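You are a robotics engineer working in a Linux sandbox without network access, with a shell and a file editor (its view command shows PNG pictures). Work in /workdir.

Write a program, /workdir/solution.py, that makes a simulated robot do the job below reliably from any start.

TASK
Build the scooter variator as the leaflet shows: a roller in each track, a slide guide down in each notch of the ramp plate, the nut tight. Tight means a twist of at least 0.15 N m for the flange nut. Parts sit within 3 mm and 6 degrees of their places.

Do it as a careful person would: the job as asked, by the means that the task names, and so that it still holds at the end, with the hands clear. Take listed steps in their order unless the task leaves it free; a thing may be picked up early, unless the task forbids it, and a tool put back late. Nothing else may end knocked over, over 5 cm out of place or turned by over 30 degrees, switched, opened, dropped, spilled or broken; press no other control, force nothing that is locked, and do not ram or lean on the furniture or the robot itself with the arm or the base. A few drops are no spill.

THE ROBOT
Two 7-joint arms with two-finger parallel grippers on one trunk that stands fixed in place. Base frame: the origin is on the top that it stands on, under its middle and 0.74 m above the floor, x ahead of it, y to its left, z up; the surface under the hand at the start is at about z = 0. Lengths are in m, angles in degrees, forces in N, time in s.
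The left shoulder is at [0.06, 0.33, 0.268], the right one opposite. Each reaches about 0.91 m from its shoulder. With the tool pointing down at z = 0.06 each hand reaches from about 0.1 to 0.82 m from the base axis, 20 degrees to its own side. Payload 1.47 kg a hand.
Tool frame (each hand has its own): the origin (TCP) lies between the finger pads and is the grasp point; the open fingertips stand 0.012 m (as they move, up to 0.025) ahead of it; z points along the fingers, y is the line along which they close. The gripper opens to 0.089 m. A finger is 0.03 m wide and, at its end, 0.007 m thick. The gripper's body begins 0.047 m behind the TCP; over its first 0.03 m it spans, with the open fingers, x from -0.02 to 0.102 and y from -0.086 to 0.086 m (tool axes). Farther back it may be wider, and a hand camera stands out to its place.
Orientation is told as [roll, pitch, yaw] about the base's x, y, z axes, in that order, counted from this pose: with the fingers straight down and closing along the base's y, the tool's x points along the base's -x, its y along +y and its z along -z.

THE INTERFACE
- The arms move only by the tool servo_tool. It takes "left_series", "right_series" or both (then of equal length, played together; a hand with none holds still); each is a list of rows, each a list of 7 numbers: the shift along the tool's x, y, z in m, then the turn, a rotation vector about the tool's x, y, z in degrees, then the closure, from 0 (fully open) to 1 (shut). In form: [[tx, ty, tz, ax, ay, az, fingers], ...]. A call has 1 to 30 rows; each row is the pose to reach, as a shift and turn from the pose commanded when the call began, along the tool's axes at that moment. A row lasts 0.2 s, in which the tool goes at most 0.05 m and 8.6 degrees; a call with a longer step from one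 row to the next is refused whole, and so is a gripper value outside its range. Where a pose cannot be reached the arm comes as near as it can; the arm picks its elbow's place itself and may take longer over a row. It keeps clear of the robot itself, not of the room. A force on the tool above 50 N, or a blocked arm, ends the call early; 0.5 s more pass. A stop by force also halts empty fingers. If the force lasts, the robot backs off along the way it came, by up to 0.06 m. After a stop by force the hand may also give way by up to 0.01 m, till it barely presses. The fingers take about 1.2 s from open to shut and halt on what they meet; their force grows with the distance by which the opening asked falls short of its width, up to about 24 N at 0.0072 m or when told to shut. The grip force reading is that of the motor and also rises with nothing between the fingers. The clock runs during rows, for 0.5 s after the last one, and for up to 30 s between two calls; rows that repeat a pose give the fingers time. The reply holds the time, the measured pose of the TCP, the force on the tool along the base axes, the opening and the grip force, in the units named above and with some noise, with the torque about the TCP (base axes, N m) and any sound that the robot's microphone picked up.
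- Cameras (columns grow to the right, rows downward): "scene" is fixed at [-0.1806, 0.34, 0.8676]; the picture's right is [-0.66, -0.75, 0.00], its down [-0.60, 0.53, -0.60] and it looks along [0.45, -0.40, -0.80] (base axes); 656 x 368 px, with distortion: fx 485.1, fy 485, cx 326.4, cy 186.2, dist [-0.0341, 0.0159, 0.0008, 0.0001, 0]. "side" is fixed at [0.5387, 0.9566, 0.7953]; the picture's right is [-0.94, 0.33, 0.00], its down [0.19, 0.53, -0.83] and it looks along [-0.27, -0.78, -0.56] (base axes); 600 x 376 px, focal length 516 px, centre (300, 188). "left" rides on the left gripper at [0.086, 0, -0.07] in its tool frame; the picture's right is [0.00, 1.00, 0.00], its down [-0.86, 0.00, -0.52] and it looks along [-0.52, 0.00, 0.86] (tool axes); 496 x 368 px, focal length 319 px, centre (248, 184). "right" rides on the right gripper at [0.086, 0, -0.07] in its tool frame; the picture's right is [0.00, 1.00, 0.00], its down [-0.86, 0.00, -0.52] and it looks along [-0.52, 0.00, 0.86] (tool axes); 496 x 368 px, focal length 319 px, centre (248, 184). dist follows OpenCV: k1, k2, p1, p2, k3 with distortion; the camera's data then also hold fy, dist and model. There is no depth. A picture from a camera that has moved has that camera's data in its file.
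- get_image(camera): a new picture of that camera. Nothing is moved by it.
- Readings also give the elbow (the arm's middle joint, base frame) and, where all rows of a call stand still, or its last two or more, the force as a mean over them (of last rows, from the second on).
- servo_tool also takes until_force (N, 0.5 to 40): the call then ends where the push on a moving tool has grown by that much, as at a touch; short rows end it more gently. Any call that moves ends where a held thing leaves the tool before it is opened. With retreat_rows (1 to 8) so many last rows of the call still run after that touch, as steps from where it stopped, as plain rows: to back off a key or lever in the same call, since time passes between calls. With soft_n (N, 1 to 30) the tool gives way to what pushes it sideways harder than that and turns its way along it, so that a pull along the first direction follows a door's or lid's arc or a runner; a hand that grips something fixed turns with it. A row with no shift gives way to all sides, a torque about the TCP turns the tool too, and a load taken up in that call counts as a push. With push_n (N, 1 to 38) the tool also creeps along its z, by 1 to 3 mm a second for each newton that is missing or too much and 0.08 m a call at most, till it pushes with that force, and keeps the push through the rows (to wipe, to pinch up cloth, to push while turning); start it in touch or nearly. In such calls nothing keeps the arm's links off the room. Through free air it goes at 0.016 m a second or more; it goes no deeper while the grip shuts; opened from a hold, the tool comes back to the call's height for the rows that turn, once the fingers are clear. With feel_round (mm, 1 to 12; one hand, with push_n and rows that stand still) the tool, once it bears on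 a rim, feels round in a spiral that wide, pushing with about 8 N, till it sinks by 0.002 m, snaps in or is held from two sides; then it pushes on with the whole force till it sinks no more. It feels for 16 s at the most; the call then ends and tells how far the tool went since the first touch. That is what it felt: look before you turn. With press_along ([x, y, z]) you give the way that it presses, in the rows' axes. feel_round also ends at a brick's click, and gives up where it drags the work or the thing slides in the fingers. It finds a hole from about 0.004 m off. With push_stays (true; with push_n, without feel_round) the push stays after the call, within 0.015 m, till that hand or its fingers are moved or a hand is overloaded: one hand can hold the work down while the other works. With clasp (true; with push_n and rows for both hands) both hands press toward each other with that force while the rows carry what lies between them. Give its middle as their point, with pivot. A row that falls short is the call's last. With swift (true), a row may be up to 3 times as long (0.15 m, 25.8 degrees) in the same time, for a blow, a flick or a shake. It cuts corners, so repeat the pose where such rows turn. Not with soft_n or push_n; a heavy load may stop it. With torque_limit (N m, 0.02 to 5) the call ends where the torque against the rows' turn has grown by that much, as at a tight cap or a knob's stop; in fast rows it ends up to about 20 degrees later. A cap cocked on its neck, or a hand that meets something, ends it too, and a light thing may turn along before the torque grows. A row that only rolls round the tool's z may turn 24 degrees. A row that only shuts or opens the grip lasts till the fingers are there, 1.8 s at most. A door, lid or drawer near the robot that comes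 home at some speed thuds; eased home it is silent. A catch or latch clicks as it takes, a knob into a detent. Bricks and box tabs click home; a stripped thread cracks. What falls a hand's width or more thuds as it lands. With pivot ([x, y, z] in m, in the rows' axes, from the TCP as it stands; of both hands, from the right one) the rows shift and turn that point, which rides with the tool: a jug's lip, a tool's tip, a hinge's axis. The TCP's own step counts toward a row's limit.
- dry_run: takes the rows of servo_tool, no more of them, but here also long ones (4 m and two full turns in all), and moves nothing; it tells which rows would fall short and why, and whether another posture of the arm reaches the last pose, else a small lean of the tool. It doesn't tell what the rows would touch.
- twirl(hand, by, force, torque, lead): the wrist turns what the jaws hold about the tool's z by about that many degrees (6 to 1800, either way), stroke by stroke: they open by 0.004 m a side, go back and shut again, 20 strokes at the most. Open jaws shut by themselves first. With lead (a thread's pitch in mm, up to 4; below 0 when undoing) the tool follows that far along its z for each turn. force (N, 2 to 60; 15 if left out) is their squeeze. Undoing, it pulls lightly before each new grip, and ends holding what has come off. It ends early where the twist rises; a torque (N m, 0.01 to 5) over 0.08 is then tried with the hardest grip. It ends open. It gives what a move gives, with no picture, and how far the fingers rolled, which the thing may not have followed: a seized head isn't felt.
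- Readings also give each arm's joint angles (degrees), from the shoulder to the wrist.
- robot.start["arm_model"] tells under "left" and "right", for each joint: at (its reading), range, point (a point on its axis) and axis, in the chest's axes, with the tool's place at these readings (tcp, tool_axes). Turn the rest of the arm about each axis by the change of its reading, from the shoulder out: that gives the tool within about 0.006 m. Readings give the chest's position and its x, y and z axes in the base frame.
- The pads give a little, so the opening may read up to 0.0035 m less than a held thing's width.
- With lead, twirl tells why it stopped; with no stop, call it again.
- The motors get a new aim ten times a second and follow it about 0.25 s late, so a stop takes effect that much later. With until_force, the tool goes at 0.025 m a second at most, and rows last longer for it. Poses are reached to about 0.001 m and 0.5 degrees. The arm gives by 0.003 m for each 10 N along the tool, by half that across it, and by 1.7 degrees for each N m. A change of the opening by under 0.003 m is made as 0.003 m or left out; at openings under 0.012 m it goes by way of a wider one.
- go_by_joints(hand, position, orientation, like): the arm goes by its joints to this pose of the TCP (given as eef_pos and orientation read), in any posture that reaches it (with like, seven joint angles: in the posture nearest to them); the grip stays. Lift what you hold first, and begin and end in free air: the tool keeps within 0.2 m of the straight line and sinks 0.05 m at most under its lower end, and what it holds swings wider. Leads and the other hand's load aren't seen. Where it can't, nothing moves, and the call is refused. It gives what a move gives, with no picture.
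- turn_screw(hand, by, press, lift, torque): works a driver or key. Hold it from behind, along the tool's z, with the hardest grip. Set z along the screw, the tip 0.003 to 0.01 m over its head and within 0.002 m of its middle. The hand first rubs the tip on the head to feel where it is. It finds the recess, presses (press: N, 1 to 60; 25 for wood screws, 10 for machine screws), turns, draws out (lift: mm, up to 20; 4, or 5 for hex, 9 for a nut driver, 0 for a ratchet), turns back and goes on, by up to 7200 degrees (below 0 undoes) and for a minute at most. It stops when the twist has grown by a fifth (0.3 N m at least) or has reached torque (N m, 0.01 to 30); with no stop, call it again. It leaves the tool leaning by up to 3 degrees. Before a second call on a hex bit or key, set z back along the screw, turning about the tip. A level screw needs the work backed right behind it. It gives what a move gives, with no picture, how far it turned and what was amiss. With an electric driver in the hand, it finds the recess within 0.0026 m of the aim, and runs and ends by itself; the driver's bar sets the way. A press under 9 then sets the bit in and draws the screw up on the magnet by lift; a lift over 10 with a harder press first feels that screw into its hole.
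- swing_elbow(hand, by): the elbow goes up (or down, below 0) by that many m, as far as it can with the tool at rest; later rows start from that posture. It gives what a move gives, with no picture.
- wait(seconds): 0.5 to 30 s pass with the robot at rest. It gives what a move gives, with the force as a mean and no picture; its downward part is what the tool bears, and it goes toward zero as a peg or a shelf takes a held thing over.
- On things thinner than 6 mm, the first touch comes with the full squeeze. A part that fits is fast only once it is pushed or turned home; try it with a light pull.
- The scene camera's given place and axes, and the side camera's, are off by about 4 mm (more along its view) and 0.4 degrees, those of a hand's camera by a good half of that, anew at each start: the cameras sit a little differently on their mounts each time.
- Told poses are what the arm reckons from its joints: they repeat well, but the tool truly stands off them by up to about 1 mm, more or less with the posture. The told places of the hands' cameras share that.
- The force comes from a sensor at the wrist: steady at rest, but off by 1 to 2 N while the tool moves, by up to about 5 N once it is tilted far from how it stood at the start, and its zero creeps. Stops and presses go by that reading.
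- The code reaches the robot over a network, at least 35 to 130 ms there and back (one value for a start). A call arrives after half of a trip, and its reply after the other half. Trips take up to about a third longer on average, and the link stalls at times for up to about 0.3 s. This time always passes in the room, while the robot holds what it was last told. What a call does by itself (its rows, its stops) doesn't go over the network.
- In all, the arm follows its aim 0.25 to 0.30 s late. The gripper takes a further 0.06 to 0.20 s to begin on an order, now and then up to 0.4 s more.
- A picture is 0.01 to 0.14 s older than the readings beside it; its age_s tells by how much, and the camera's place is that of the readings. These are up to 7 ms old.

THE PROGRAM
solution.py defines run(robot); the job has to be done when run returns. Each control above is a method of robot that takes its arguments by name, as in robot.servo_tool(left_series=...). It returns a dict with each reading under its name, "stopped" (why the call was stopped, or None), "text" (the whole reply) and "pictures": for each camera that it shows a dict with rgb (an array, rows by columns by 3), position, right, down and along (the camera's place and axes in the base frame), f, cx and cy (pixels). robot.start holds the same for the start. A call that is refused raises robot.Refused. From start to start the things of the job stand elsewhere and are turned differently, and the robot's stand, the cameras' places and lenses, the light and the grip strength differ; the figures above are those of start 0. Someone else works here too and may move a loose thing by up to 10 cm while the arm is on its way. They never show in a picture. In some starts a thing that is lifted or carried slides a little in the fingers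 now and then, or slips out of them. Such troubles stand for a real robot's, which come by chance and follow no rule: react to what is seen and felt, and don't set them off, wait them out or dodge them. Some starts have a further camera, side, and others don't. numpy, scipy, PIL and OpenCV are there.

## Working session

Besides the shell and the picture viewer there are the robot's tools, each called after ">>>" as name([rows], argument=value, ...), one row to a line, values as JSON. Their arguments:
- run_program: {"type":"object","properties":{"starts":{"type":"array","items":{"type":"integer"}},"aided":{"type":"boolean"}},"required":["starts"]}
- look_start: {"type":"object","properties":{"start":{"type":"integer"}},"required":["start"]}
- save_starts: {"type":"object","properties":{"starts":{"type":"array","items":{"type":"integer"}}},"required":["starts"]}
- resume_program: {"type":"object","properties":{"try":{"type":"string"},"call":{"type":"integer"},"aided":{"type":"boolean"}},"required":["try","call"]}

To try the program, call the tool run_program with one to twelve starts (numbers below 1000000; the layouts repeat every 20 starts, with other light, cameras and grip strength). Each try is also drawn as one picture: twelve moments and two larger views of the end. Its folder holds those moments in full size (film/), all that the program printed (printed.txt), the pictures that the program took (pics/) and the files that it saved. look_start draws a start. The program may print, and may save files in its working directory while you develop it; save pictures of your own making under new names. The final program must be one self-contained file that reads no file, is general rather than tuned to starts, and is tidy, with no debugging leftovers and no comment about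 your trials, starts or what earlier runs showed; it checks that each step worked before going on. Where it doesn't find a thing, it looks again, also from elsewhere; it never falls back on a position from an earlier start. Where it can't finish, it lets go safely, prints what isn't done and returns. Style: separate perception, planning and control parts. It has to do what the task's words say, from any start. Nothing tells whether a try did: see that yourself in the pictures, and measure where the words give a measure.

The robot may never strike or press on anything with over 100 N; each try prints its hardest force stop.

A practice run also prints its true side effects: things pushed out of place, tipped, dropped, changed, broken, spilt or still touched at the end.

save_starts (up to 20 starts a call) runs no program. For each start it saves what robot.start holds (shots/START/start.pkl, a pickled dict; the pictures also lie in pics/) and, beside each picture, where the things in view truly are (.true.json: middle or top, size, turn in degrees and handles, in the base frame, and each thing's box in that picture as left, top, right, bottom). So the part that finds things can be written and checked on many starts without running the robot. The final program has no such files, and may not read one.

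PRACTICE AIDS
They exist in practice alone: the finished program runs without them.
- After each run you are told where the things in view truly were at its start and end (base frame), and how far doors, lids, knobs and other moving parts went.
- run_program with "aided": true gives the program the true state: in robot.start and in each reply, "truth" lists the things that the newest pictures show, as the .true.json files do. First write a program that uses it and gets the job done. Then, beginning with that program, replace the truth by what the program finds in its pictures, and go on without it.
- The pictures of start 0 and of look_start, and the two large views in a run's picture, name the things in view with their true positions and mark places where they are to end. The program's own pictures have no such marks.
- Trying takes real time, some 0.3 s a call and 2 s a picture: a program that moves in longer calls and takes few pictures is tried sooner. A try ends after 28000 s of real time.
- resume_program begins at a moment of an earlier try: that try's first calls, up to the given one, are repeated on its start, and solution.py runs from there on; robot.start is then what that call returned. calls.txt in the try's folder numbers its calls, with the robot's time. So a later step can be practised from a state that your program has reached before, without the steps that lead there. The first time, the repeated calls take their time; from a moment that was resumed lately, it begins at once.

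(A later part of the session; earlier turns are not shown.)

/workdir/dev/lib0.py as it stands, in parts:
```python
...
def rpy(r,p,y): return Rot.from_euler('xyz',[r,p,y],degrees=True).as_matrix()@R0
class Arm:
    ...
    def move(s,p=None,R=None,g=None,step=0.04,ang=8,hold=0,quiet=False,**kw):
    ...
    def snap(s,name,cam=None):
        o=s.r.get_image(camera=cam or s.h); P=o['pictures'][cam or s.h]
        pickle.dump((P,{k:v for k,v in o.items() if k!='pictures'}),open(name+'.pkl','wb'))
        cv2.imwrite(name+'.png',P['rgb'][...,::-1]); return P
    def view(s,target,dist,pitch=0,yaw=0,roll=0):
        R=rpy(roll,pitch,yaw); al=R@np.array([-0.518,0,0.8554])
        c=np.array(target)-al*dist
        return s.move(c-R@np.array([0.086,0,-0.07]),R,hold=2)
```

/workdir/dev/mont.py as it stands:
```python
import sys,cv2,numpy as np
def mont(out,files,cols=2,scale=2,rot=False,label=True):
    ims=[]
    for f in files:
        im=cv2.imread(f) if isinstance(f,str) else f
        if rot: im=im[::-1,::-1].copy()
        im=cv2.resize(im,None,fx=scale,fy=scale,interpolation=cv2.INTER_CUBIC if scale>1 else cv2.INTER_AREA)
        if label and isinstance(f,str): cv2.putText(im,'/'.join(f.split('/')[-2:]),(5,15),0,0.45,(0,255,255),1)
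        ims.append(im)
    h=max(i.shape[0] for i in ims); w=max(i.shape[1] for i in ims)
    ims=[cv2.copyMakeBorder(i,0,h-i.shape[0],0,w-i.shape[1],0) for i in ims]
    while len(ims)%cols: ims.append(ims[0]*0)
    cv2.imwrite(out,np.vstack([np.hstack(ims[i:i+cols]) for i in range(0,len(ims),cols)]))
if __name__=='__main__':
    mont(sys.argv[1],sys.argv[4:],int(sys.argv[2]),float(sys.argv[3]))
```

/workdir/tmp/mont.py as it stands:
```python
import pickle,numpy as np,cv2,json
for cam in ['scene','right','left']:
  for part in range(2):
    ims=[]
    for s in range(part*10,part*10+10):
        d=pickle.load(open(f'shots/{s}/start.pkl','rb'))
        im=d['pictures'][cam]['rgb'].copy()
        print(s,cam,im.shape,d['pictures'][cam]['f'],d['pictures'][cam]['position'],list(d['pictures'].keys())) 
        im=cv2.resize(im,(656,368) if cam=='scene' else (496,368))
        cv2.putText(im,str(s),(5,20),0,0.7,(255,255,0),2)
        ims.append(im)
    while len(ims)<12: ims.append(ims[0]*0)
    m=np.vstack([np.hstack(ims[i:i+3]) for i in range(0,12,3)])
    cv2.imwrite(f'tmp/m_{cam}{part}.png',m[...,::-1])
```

View /workdir/tmp/a.png

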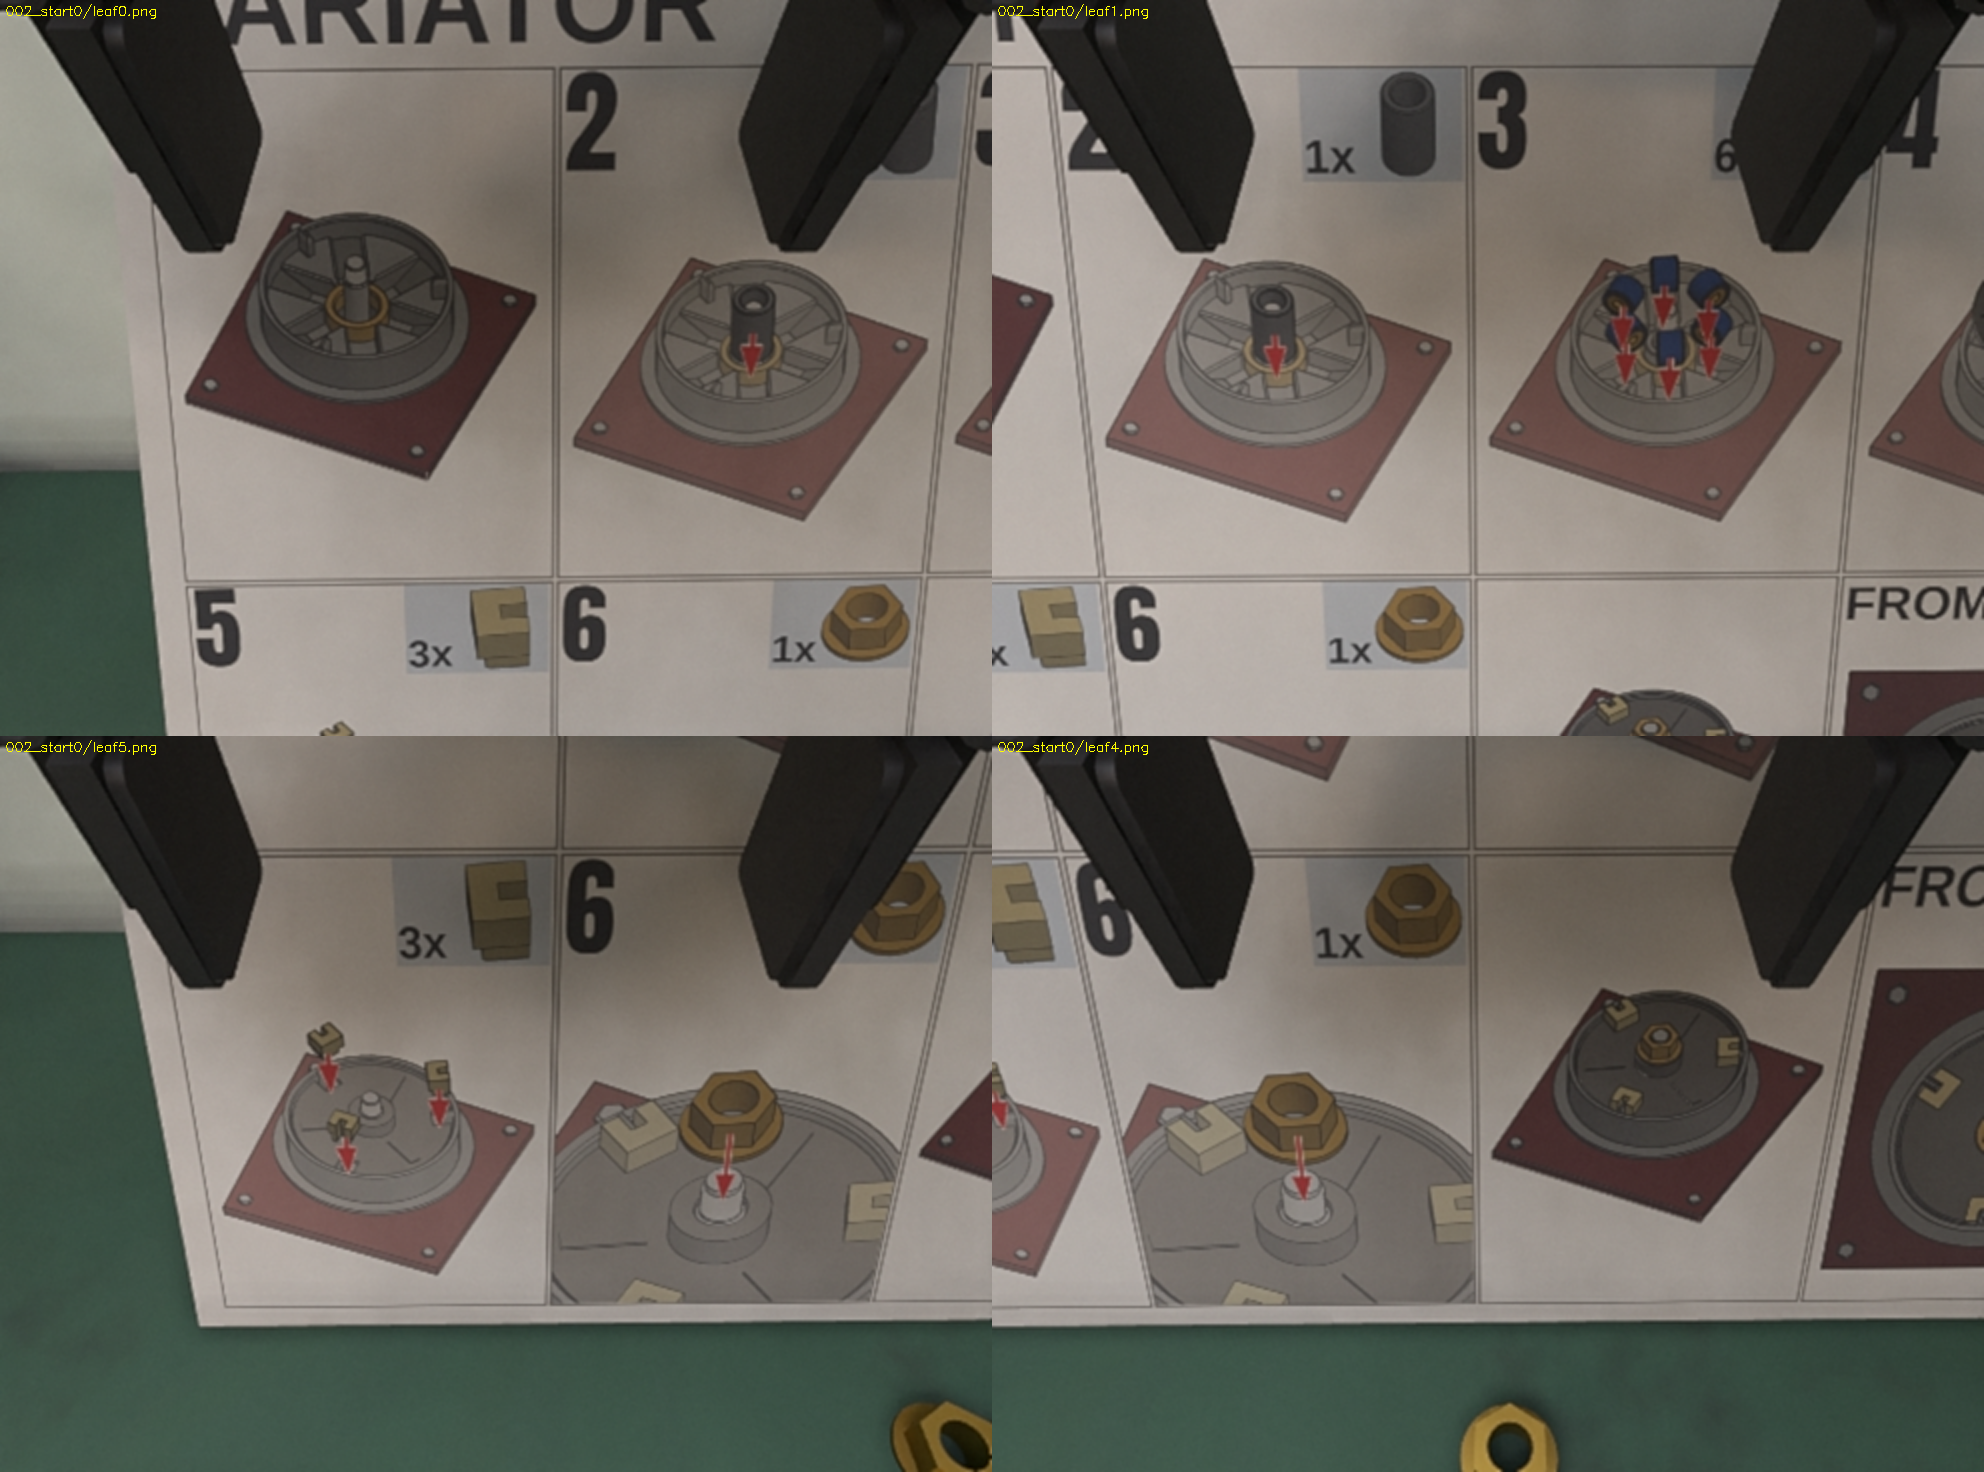

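View /workdir/tmp/a2.png

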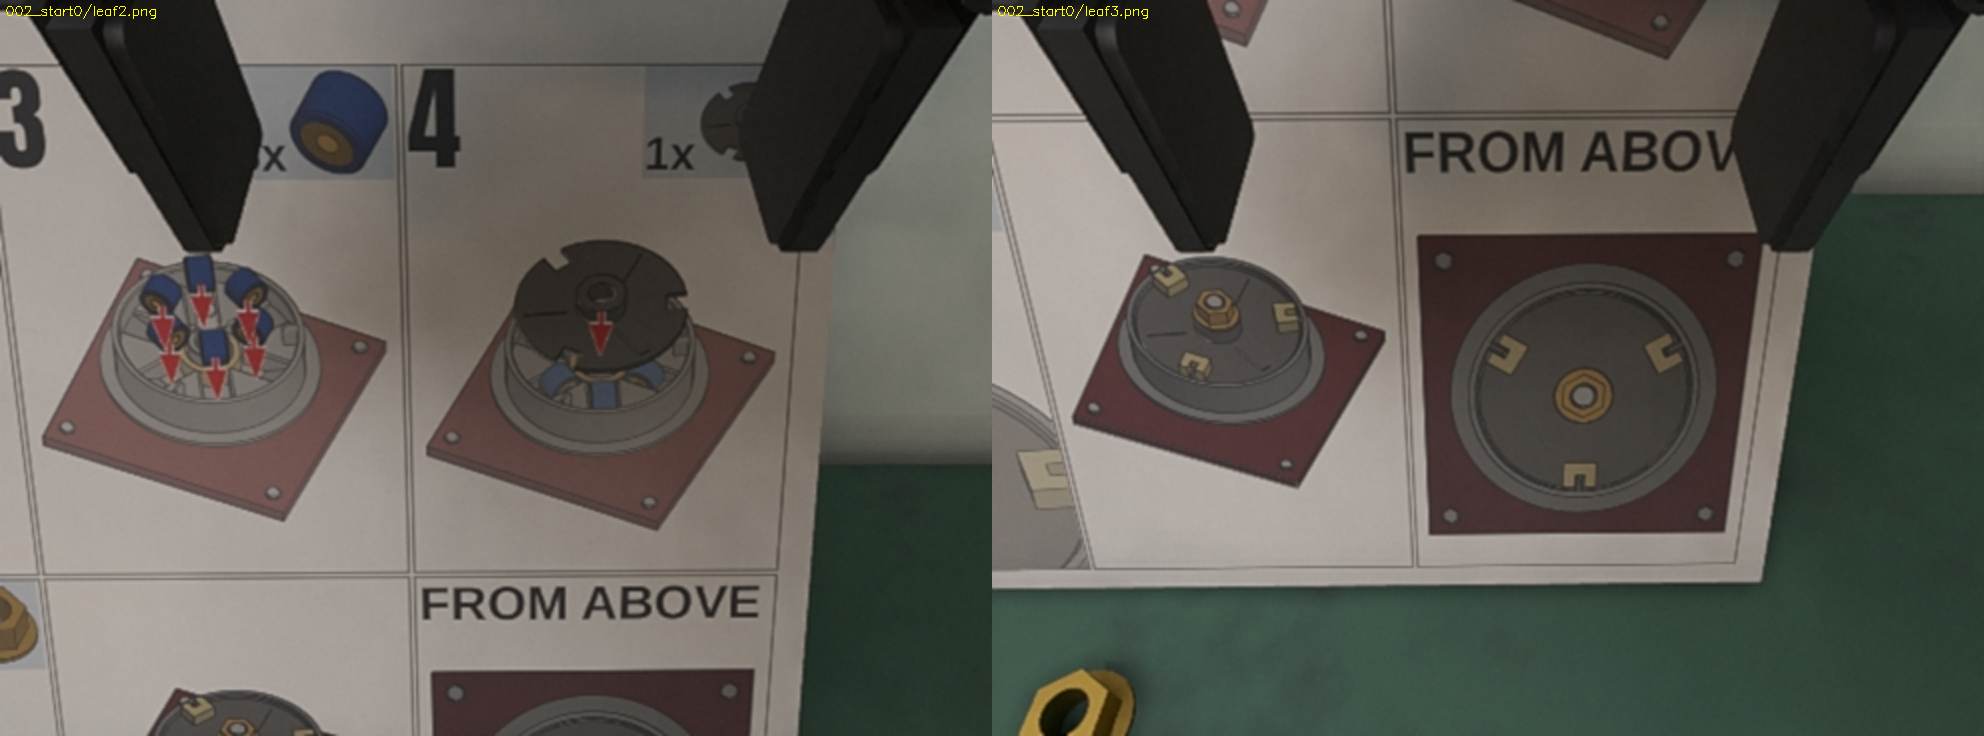

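View /workdir/tmp/b.png

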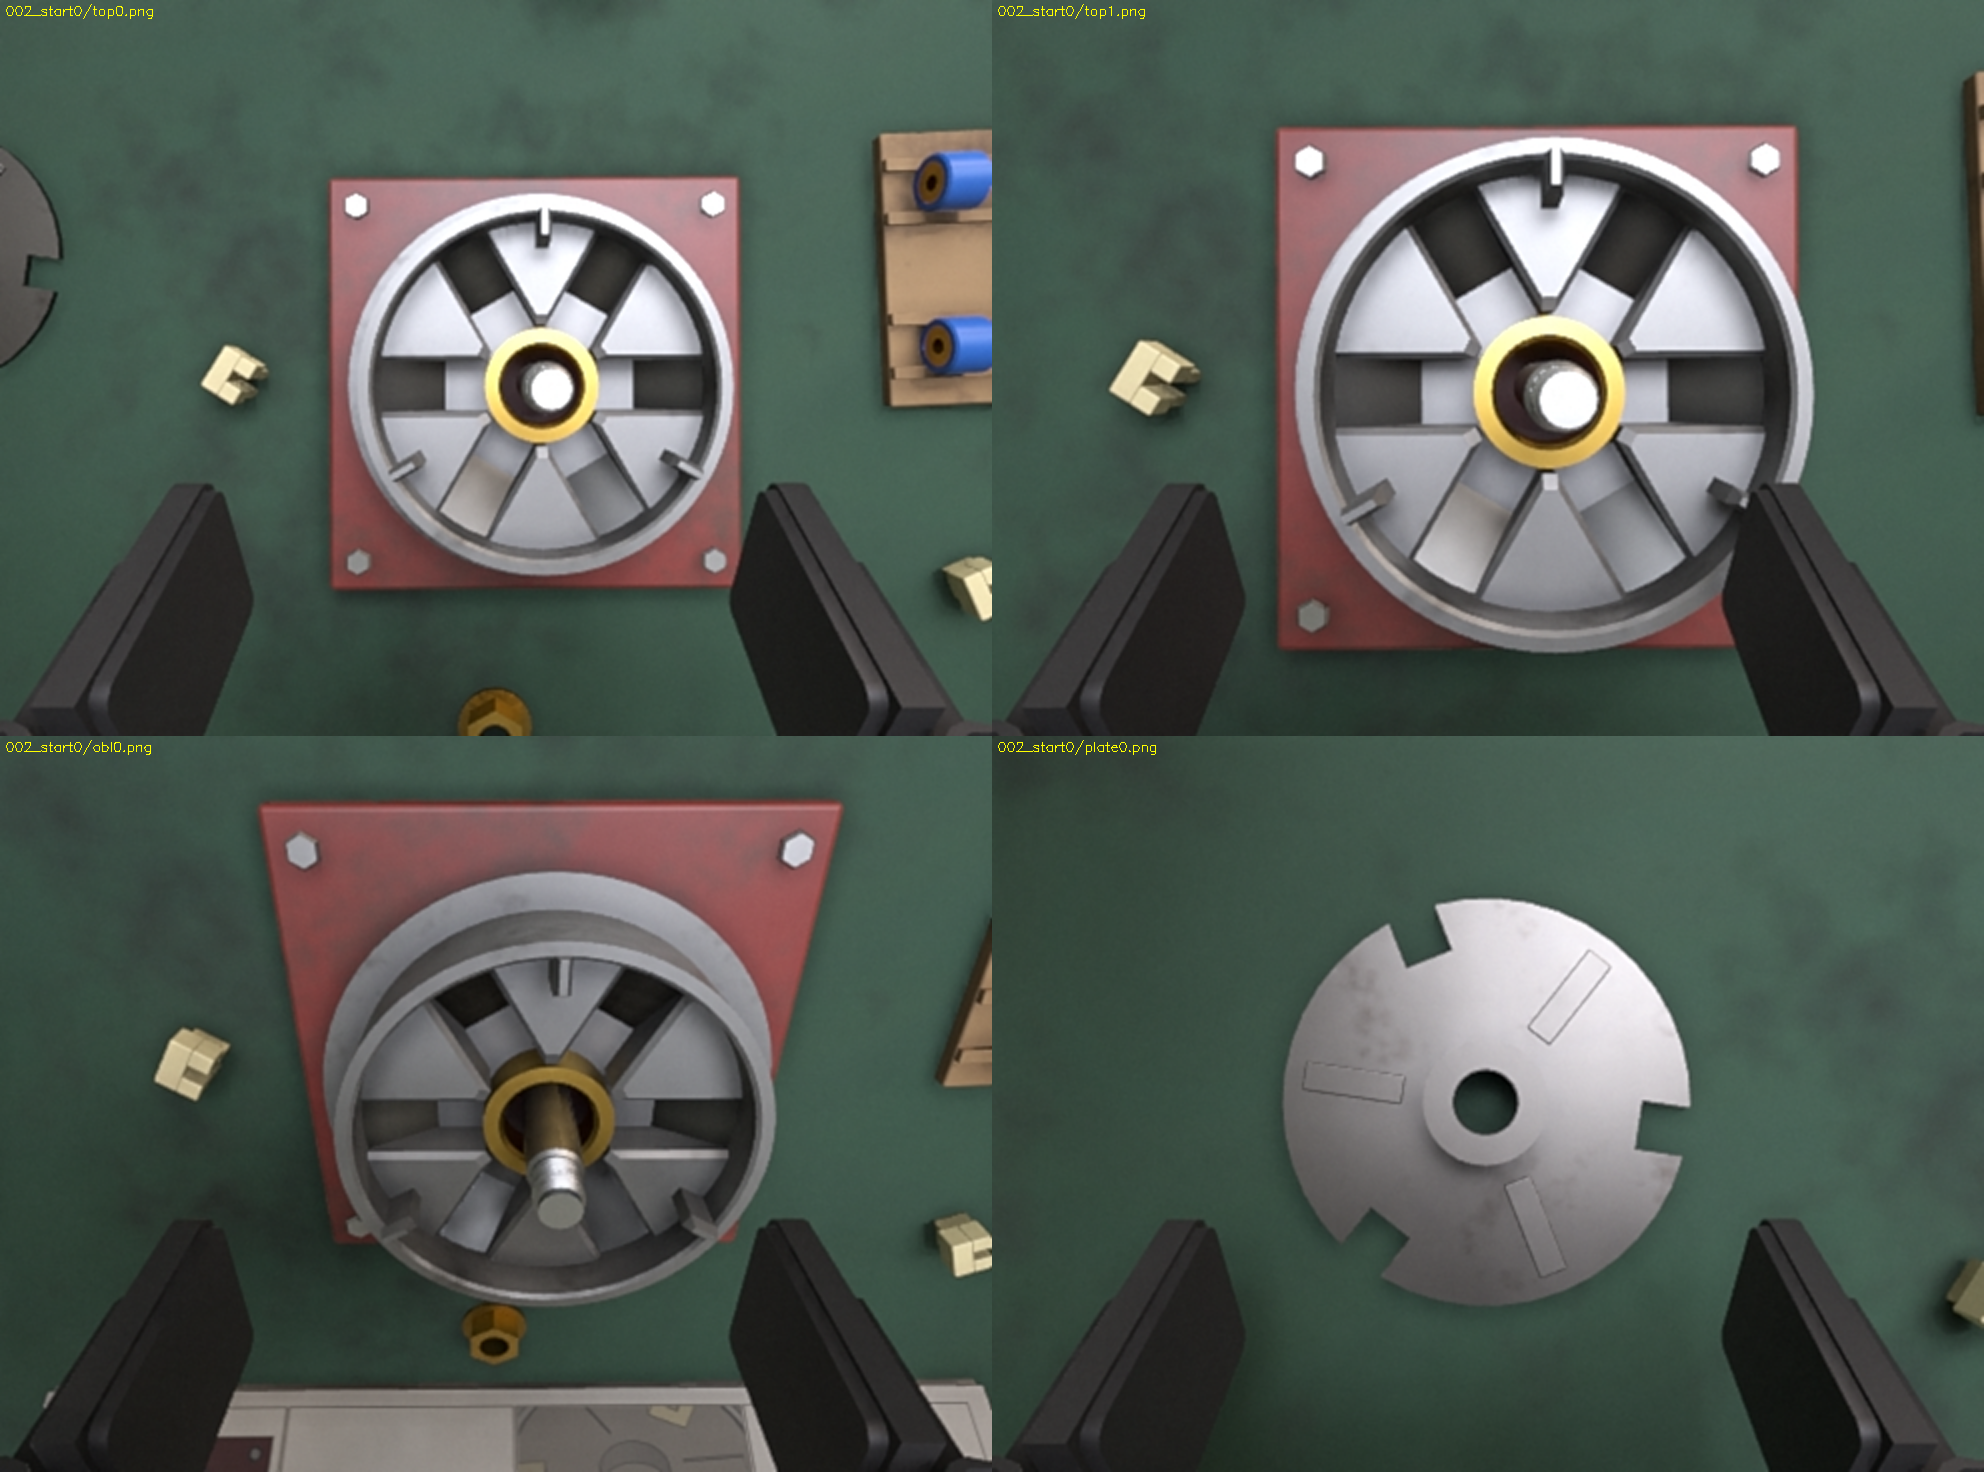

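View /workdir/tmp/c.png

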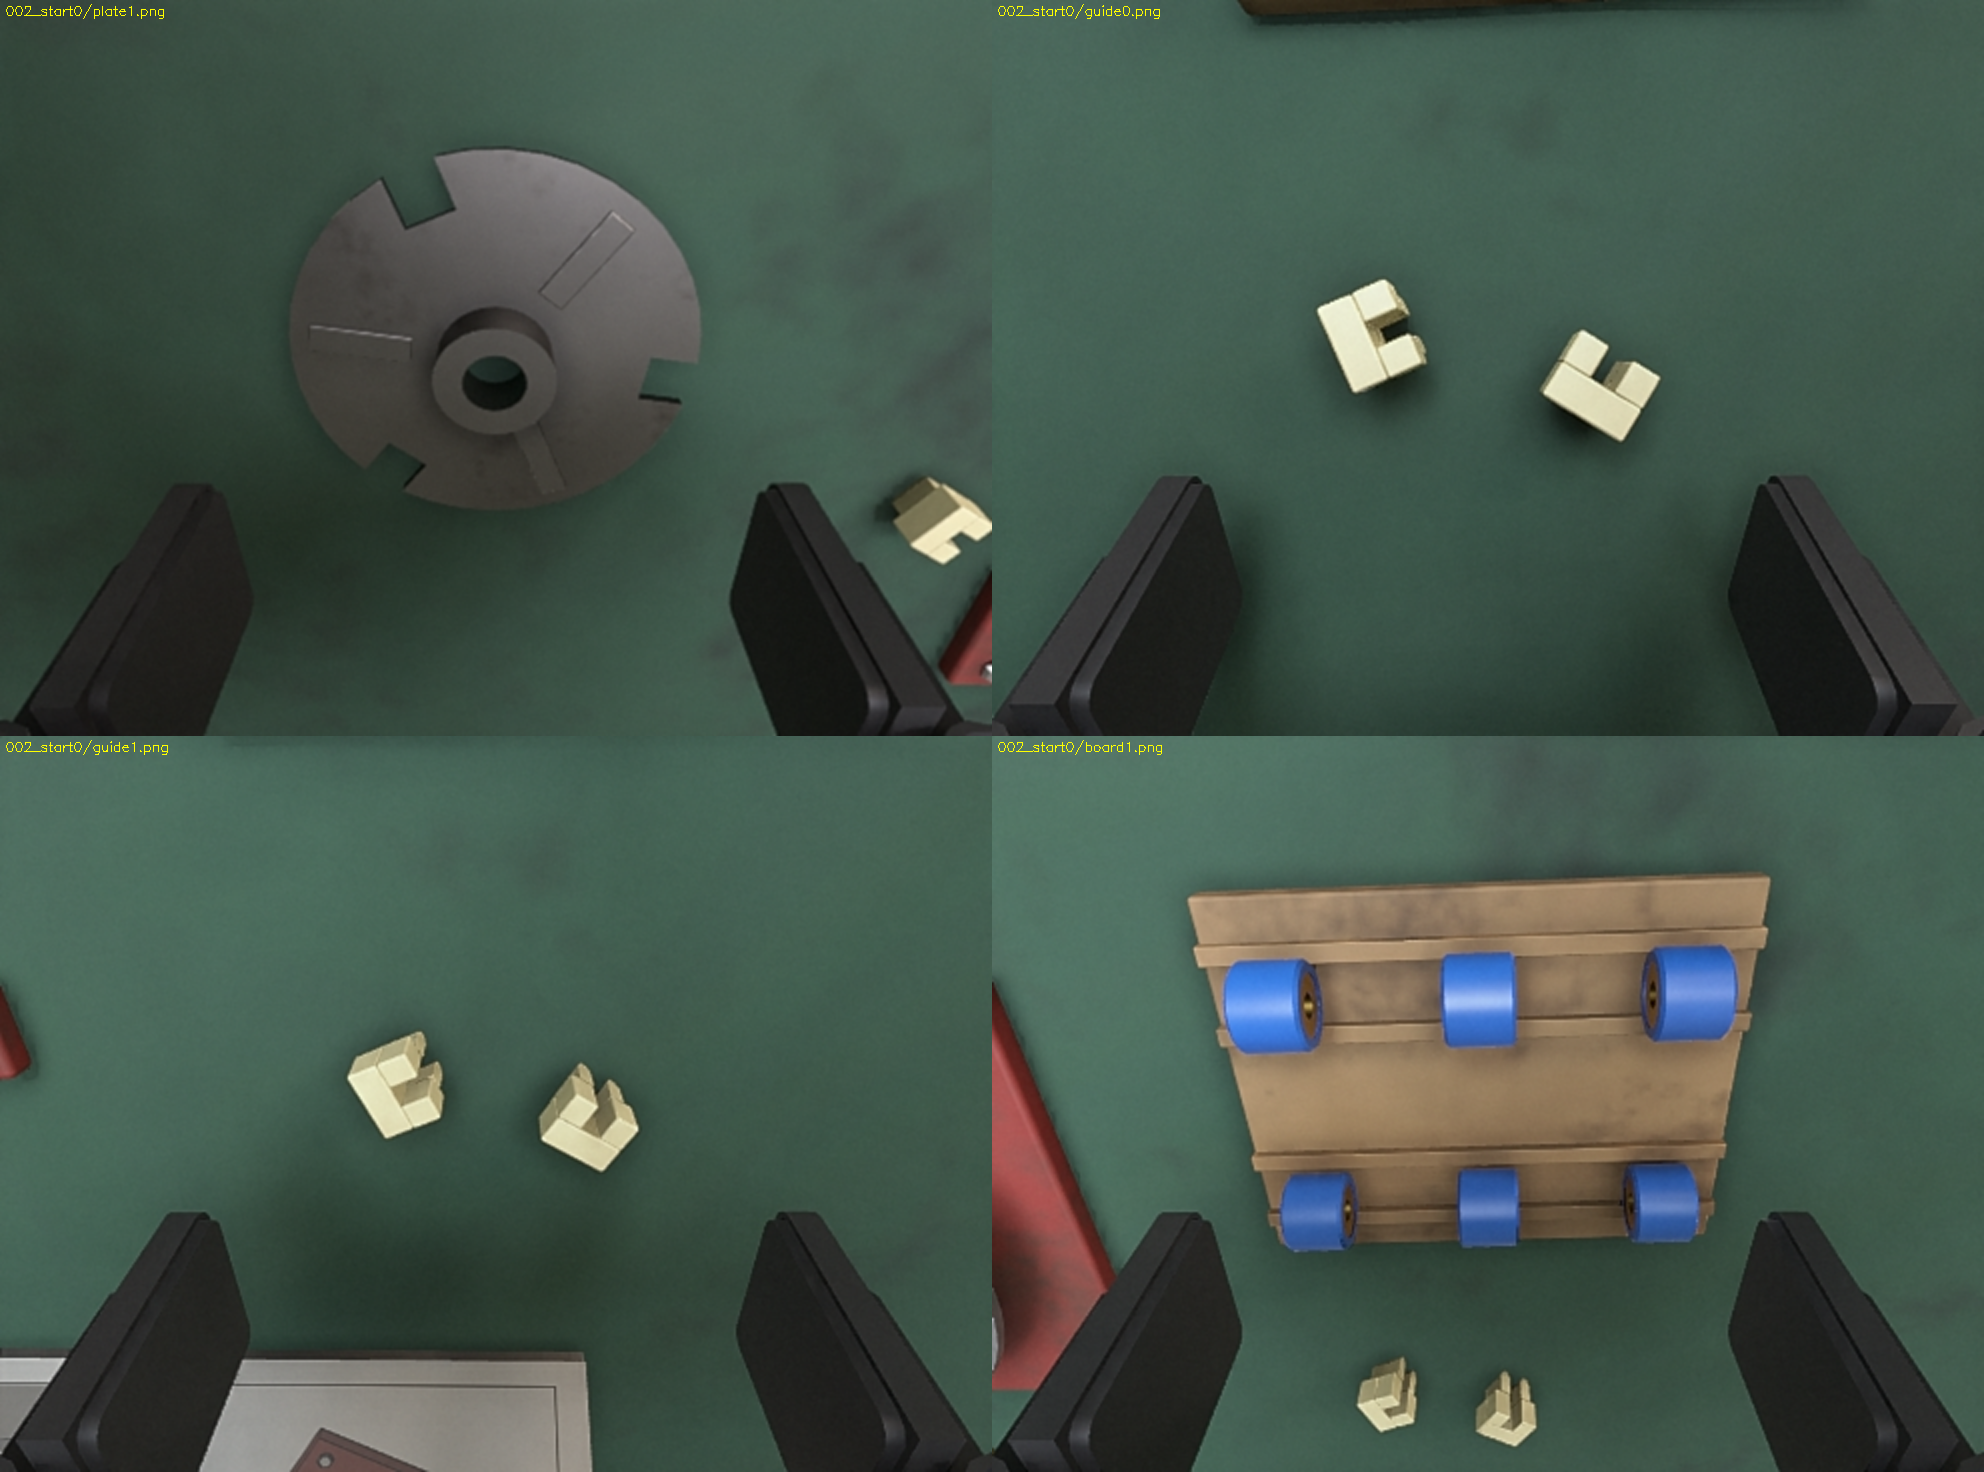

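```bash
cd /workdir; python3 - <<'E'
import pickle
P,o=pickle.load(open('runs/002_start0/top0.pkl','rb'))
print({k:v for k,v in P.items() if k!='rgb'}); print(o.keys()); print(o.get('truth')); print(o['text'][:300])
E
cat runs/002_start0/calls.txt | head -8
cat > dev/e2.py <<'E'
import time
def run(robot):
    L=Arm(robot,'left'); R=Arm(robot,'right')
    L.move([0.3,0.4,0.35])
    c=[0.303,-0.021,0.035]
    R.move([0.30,-0.03,0.22]); R.snap('f_open')
    for g in (0.3,0.5,0.7,0.8,0.9,1.0):
        R.move(g=g,hold=3); R.snap(f'f_{int(g*100)}')
    R.move(g=0,hold=3)
    for yaw in (30,0,-30,-60,-90,-120,-150,-180):
        R.view(c,0.17,pitch=0,yaw=yaw); R.snap(f'p_{-yaw+30}')
    R.move([0.3,-0.05,0.2],rpy(0,0,-90))
    R.view(c,0.19,pitch=-25,yaw=-90); R.snap('plow')
    R.move([0.3,-0.15,0.2],rpy(0,0,-90))
    R.move([0.3,-0.15,0.2],rpy(0,0,0))
    g=[0.302,-0.117,0.009]
    for i,(yaw,pitch) in enumerate([(30,0),(-30,0),(30,-15)]):
        R.view(g,0.16,pitch=pitch,yaw=yaw); R.snap(f'g_{i}')
    R.move(R.p+[0,0,0.1],rpy(0,0,0))
    R.view([0.433,-0.025,0.006],0.17,pitch=0); R.snap('n0')
    R.move([0.3,-0.03,0.2])
    R.move([0.2,0.0,0.2],rpy(0,0,-90))
    R.view([0.141,0.016,0.021],0.15,pitch=0,yaw=-90); R.snap('s0')
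    R.view([0.141,0.016,0.021],0.16,pitch=0,yaw=-150); R.snap('s1')
    R.move([0.25,-0.1,0.25]); R.snap('side','side'); R.snap('scene','scene')
E
cat dev/lib0.py dev/e2.py > solution.py
```

```text
{'position': array([ 0.2987, -0.0248,  0.2397]), 'right': array([5.e-03, 1.e+00, 4.e-04]), 'down': array([ 1.    , -0.005 , -0.0014]), 'along': array([-1.4e-03,  4.0e-04, -1.0e+00]), 'f': 319.1, 'cx': 248.0, 'cy': 184.0, 'age_s': 0.022}
dict_keys(['stopped', 'text', 'taken', 'truth'])
[{'name': 'steel sleeve', 'centre': [0.141, 0.016, 0.021], 'size': [0.024, 0.024, 0.042], 'yaw': -122.0, 'tilt': 0, 'foot_top_z': [0.0, 0.042]}, {'name': 'roller weight', 'centre': [0.232, 0.224, 0.016], 'size': [0.02, 0.02, 0.015], 'yaw': 2.0, 'tilt': 90, 'foot_top_z': [0.005, 0.027]}, {'name': 'roller weight', 'centre': [0.233, 0.18, 0.016], 'size': [0.02, 0.02, 0.015], 'yaw': 2.0, 'tilt': 90, 'foot_top_z': [0.005, 0.027]}, {'name': 'roller weight', 'centre': [0.235, 0.136, 0.016], 'size': [0.02, 0.02, 0.015], 'yaw': 2.0, 'tilt': 90, 'foot_top_z': [0.005, 0.027]}, {'name': 'roller weight', 'centre': [0.289, 0.226, 0.016], 'size': [0.02, 0.02, 0.015], 'yaw': -178.0, 'tilt': 90, 'foot_top_z': [0.005, 0.027]}, {'name': 'roller weight', 'centre': [0.291, 0.182, 0.016], 'size': [0.02, 0.02, 0.015], 'yaw': -178.0, 'tilt': 90, 'foot_top_z': [0.005, 0.027]}, {'name': 'roller weight', 'centre': [0.292, 0.138, 0.016], 'size': [0.02, 0.02, 0.015], 'yaw': -178.0, 'tilt': 90, 'foot_top_z': [0.005, 0.027]}, {'name': 'ramp plate', 'centre': [0.257, -0.235, 0.007], 'size': [0.097, 0.097, 0.014], 'yaw': 82.0, 'tilt': 0, 'foot_top_z': [0.0, 0.014]}, {'name': 'slide guide', 'centre': [0.302, -0.117, 0.009], 'size': [0.013, 0.016, 0.017], 'yaw': 58.0, 'tilt': 0, 'foot_top_z': [0.0, 0.017]}, {'name': 'slide guide',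 'centre': [0.379, 0.148, 0.009], 'size': [0.013, 0.016, 0.017], 'yaw': 114.0, 'tilt': 0, 'foot_top_z': [0.0, 0.017]}, {'name': 'slide guide', 'centre': [0.387, 0.188, 0.009], 'size': [0.013, 0.016, 0.017], 'yaw': 148.0, 'tilt': 0, 'foot_top_z': [0.0, 0.017]}, {'name': 'flange nut', 'centre': [0.433, -0.025, 0.006], 'size': [0.027, 0.027, 0.012], 'yaw': -31.0, 'tilt': 0, 'foot_top_z': [0.0, 0.012]}, {'name': 'leaflet', 'centre': [0.566, -0.015, 0.133], 'size': [0.42, 0.193, 0.265], 'yaw': -90.0, 'tilt': 0, 'foot_top_z': [0.0, 0.265]}, {'name': 'roller board', 'centre': [0.262, 0.181, 0.004], 'size': [0.124, 0.1, 0.009], 'yaw': -88.0, 'tilt': 0, 'foot_top_z': [0.0, 0.009]}, {'name': 'new brake pad', 'centre': [0.345, 0.556, 0.031], 'size': [0.008, 0.076, 0.051], 'yaw': -90.0, 'tilt': 3, 'foot_top_z': [0.006, 0.057]}]
taken
1 1.0 s servo_tool
2 3.4 s servo_tool
3 3.5 s get_image
4 5.2 s servo_tool
5 5.2 s get_image
6 6.9 s servo_tool
7 6.9 s get_image
8 8.6 s servo_tool
```

>>> run_program(starts=[0], aided=true)

```text
start 0: the program ran to its end; ended at 66 s after 55 calls; force stops 0; side effects: none; picture: runs/003_start0/film.png
truly, at the start (base frame, m): steel sleeve middle [0.141, 0.016, 0.021], turned -122.0 degrees; roller weight middle [0.232, 0.224, 0.016], turned 2.0 degrees; roller weight middle [0.233, 0.18, 0.016], turned 2.0 degrees; roller weight middle [0.235, 0.136, 0.016], turned 2.0 degrees; roller weight middle [0.289, 0.226, 0.016], turned -178.0 degrees; roller weight middle [0.291, 0.182, 0.016], turned -178.0 degrees; roller weight middle [0.292, 0.138, 0.016], turned -178.0 degrees; ramp plate middle [0.257, -0.235, 0.007], turned 82.0 degrees; slide guide middle [0.302, -0.117, 0.009], turned 58.0 degrees; slide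 guide middle [0.379, 0.148, 0.009], turned 114.0 degrees; slide guide middle [0.387, 0.188, 0.009], turned 148.0 degrees; flange nut middle [0.433, -0.025, 0.006], turned -31.0 degrees; leaflet middle [0.566, -0.015, 0.133], turned -90.0 degrees; roller board middle [0.262, 0.181, 0.004], turned -88.0 degrees; new brake pad middle [0.345, 0.556, 0.031], turned -90.0 degrees
truly, at the end (base frame, m): steel sleeve middle [0.141, 0.016, 0.021], turned -122.0 degrees; roller weight middle [0.232, 0.224, 0.016], turned 2.0 degrees; roller weight middle [0.233, 0.18, 0.016], turned 2.0 degrees; roller weight middle [0.235, 0.136, 0.016], turned 2.0 degrees; roller weight middle [0.289, 0.226, 0.016], turned -178.0 degrees; roller weight middle [0.291, 0.182, 0.016], turned -178.0 degrees; roller weight middle [0.292, 0.138, 0.016], turned -178.0 degrees; ramp plate middle [0.257, -0.235, 0.007], turned 82.0 degrees; slide guide middle [0.302, -0.117, 0.009], turned 58.0 degrees; slide guide middle [0.379, 0.148, 0.009], turned 114.0 degrees; slide guide middle [0.387, 0.188, 0.009], turned 148.0 degrees; flange nut middle [0.433, -0.025, 0.006], turned -31.0 degrees; leaflet middle [0.566, -0.015, 0.133], turned -90.0 degrees; new brake pad middle [0.345, 0.556, 0.031], turned -90.0 degrees; roller board middle [0.262, 0.181, 0.004], turned -88.0 degrees; pad stand middle [0.345, 0.58, 0.01], turned -90.0 degrees
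, -42.9]  
t 37.6 right cmd [0.303  0.0294 0.1136] at [0.3026, 0.0291, 0.1137] [0.1, -25.0, -90.1] F [-0.1, 0.0, -0.1] T [-0.01, -0.02, -0.01] w 0.0884 0.0 J [49.8, 18.8, 13.1, 111.8, -15.9, 73.3, -19.0]  
t 40.1 right cmd [ 0.3  -0.15  0.2 ] at [0.3003, -0.1502, 0.2009] [-0.1, -0.2, -90.1] F [-0.3, 0.1, -0.1] T [-0.02, -0.04, 0.0] w 0.0884 0.1 J [38.1, -32.5, -1.2, 151.0, -0.8, 61.6, -52.4]  
t 43.9 right cmd [ 0.3  -0.15  0.2 ] at [0.3, -0.1503, 0.2001] [0.0, -0.2, 0.0] F [-0.2, 0.0, 0.0] T [0.0, -0.03, -0.01] w 0.0884 0.0 J [57.7, -34.6, -19.0, 151.1, -12.1, 62.4, -132.5]  
t 45.8 right cmd [ 0.3047 -0.1154  0.0759] at [0.3047, -0.1161, 0.0762] [-0.2, 0.0, 29.8] F [-0.3, 0.0, 0.0] T [0.0, -0.03, 0.0] w 0.0884 0.1 J [68.0, -12.4, -28.4, 157.3, -10.8, 34.1, -160.7]  
t 48.5 right cmd [ 0.3047 -0.1186  0.0759] at [0.3045, -0.1186, 0.0761] [-0.1, 0.0, -29.9] F [-0.3, 0.0, 0.1] T [-0.01, -0.04, 0.0] w 0.0884 0.0 J [59.1, -11.9, -19.3, 157.7, -7.1, 33.9, -104.0]  
t 51.2 right cmd [ 0.2896 -0.1241  0.0744] at [0.2893, -0.124, 0.0746] [-0.1, -14.9, 30.0] F [-0.3, 0.0, 0.2] T [-0.01, -0.04, 0.01] w 0.0884 0.2 J [56.8, -21.5, -21.4, 171.5, -34.4, 16.5, -142.1]  
t 52.9 right cmd [ 0.2896 -0.1241  0.1744] at [0.2891, -0.1244, 0.1749] [0.0, 0.0, 0.2] F [-0.1, -0.3, 0.2] T [0.04, -0.01, 0.0] w 0.0884 0.1 J [63.8, -30.6, -21.0, 152.7, -12.6, 56.9, -127.7]  
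t 54.9 right cmd [ 0.4309 -0.025   0.0814] at [0.4303, -0.0253, 0.0815] [-0.1, 0.0, 0.3] F [-0.4, -0.1, 0.1] T [0.01, -0.06, 0.0] w 0.0884 0.0 J [64.7, 15.8, -25.7, 125.2, 10.3, 41.0, -148.2]  
t 56.6 right cmd [ 0.3  -0.03  0.2 ] at [0.2997, -0.0311, 0.1997] [0.0, -0.2, 0.3] F [-0.3, 0.2, -0.4] T [-0.03, -0.03, 0.0] w 0.0884 0.0 J [74.4, -15.9, -21.8, 137.1, -7.1, 57.9, -123.2]  
t 59.7 right cmd [0.2 0.  0.2] at [0.1998, 0.0004, 0.1999] [0.1, 0.0, -90.0] F [-0.2, -0.1, -0.1] T [0.02, -0.02, 0.0] w 0.0884 0.0 J [65.3, -19.7, 1.7, 141.5, 0.6, 58.2, -23.4]  
t 61.5 right cmd [0.141  0.0077 0.0793] at [0.1406, 0.0073, 0.0797] [0.0, 0.0, -89.8] F [-0.1, 0.1, 0.2] T [-0.02, -0.01, 0.0] w 0.0884 0.0 J [68.1, -7.7, 8.7, 153.2, 2.0, 34.4, -15.1]  
t 64.2 right cmd [0.1383 0.0144 0.0879] at [0.1375, 0.0141, 0.0877] [0.0, 0.0, -150.0] F [-0.2, 0.1, 0.1] T [-0.01, -0.02, 0.0] w 0.0884 0.1 J [62.1, -8.1, 15.6, 151.7, 3.7, 36.2, 44.6]  
t 66.2 right cmd [ 0.25 -0.1   0.25] at [0.2492, -0.1002, 0.2498] [-0.2, 0.0, -150.0] F [-0.3, 0.4, 0.1] T [-0.05, -0.03, -0.01] w 0.0884 0.2 J [55.7, -35.7, -4.4, 144.9, -2.5, 70.6, 23.0]
```

```bash
cd /workdir; d=runs/003_start0; python3 dev/mont.py tmp/a.png 2 2 $d/p_0.png $d/p_90.png $d/p_180.png $d/plow.png; python3 dev/mont.py tmp/b.png 4 1 $d/f_{open,30,50,70,80,90,100}.png $d/s0.png; grep -o "w 0\.[0-9]* [0-9.]*" $d/printed.txt | head -10
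python3 - <<'E'
import cv2,numpy as np,sys
sys.path.insert(0,'dev')
from mont import mont
d='runs/003_start0/'
ims=[cv2.imread(d+n+'.png')[184-50:184+50,248-50:248+50] for n in ['g_0','g_1','g_2','n0','s0','s1']]
mont('tmp/c.png',ims,3,6)
E
```

```text
w 0.0888 0.1
w 0.0888 0.2
w 0.062 0.2
w 0.0448 0.0
w 0.0268 0.3
w 0.018 0.1
w 0.0096 0.0
w 0.0 18.7
w 0.0884 0.1
w 0.0884 0.1
```

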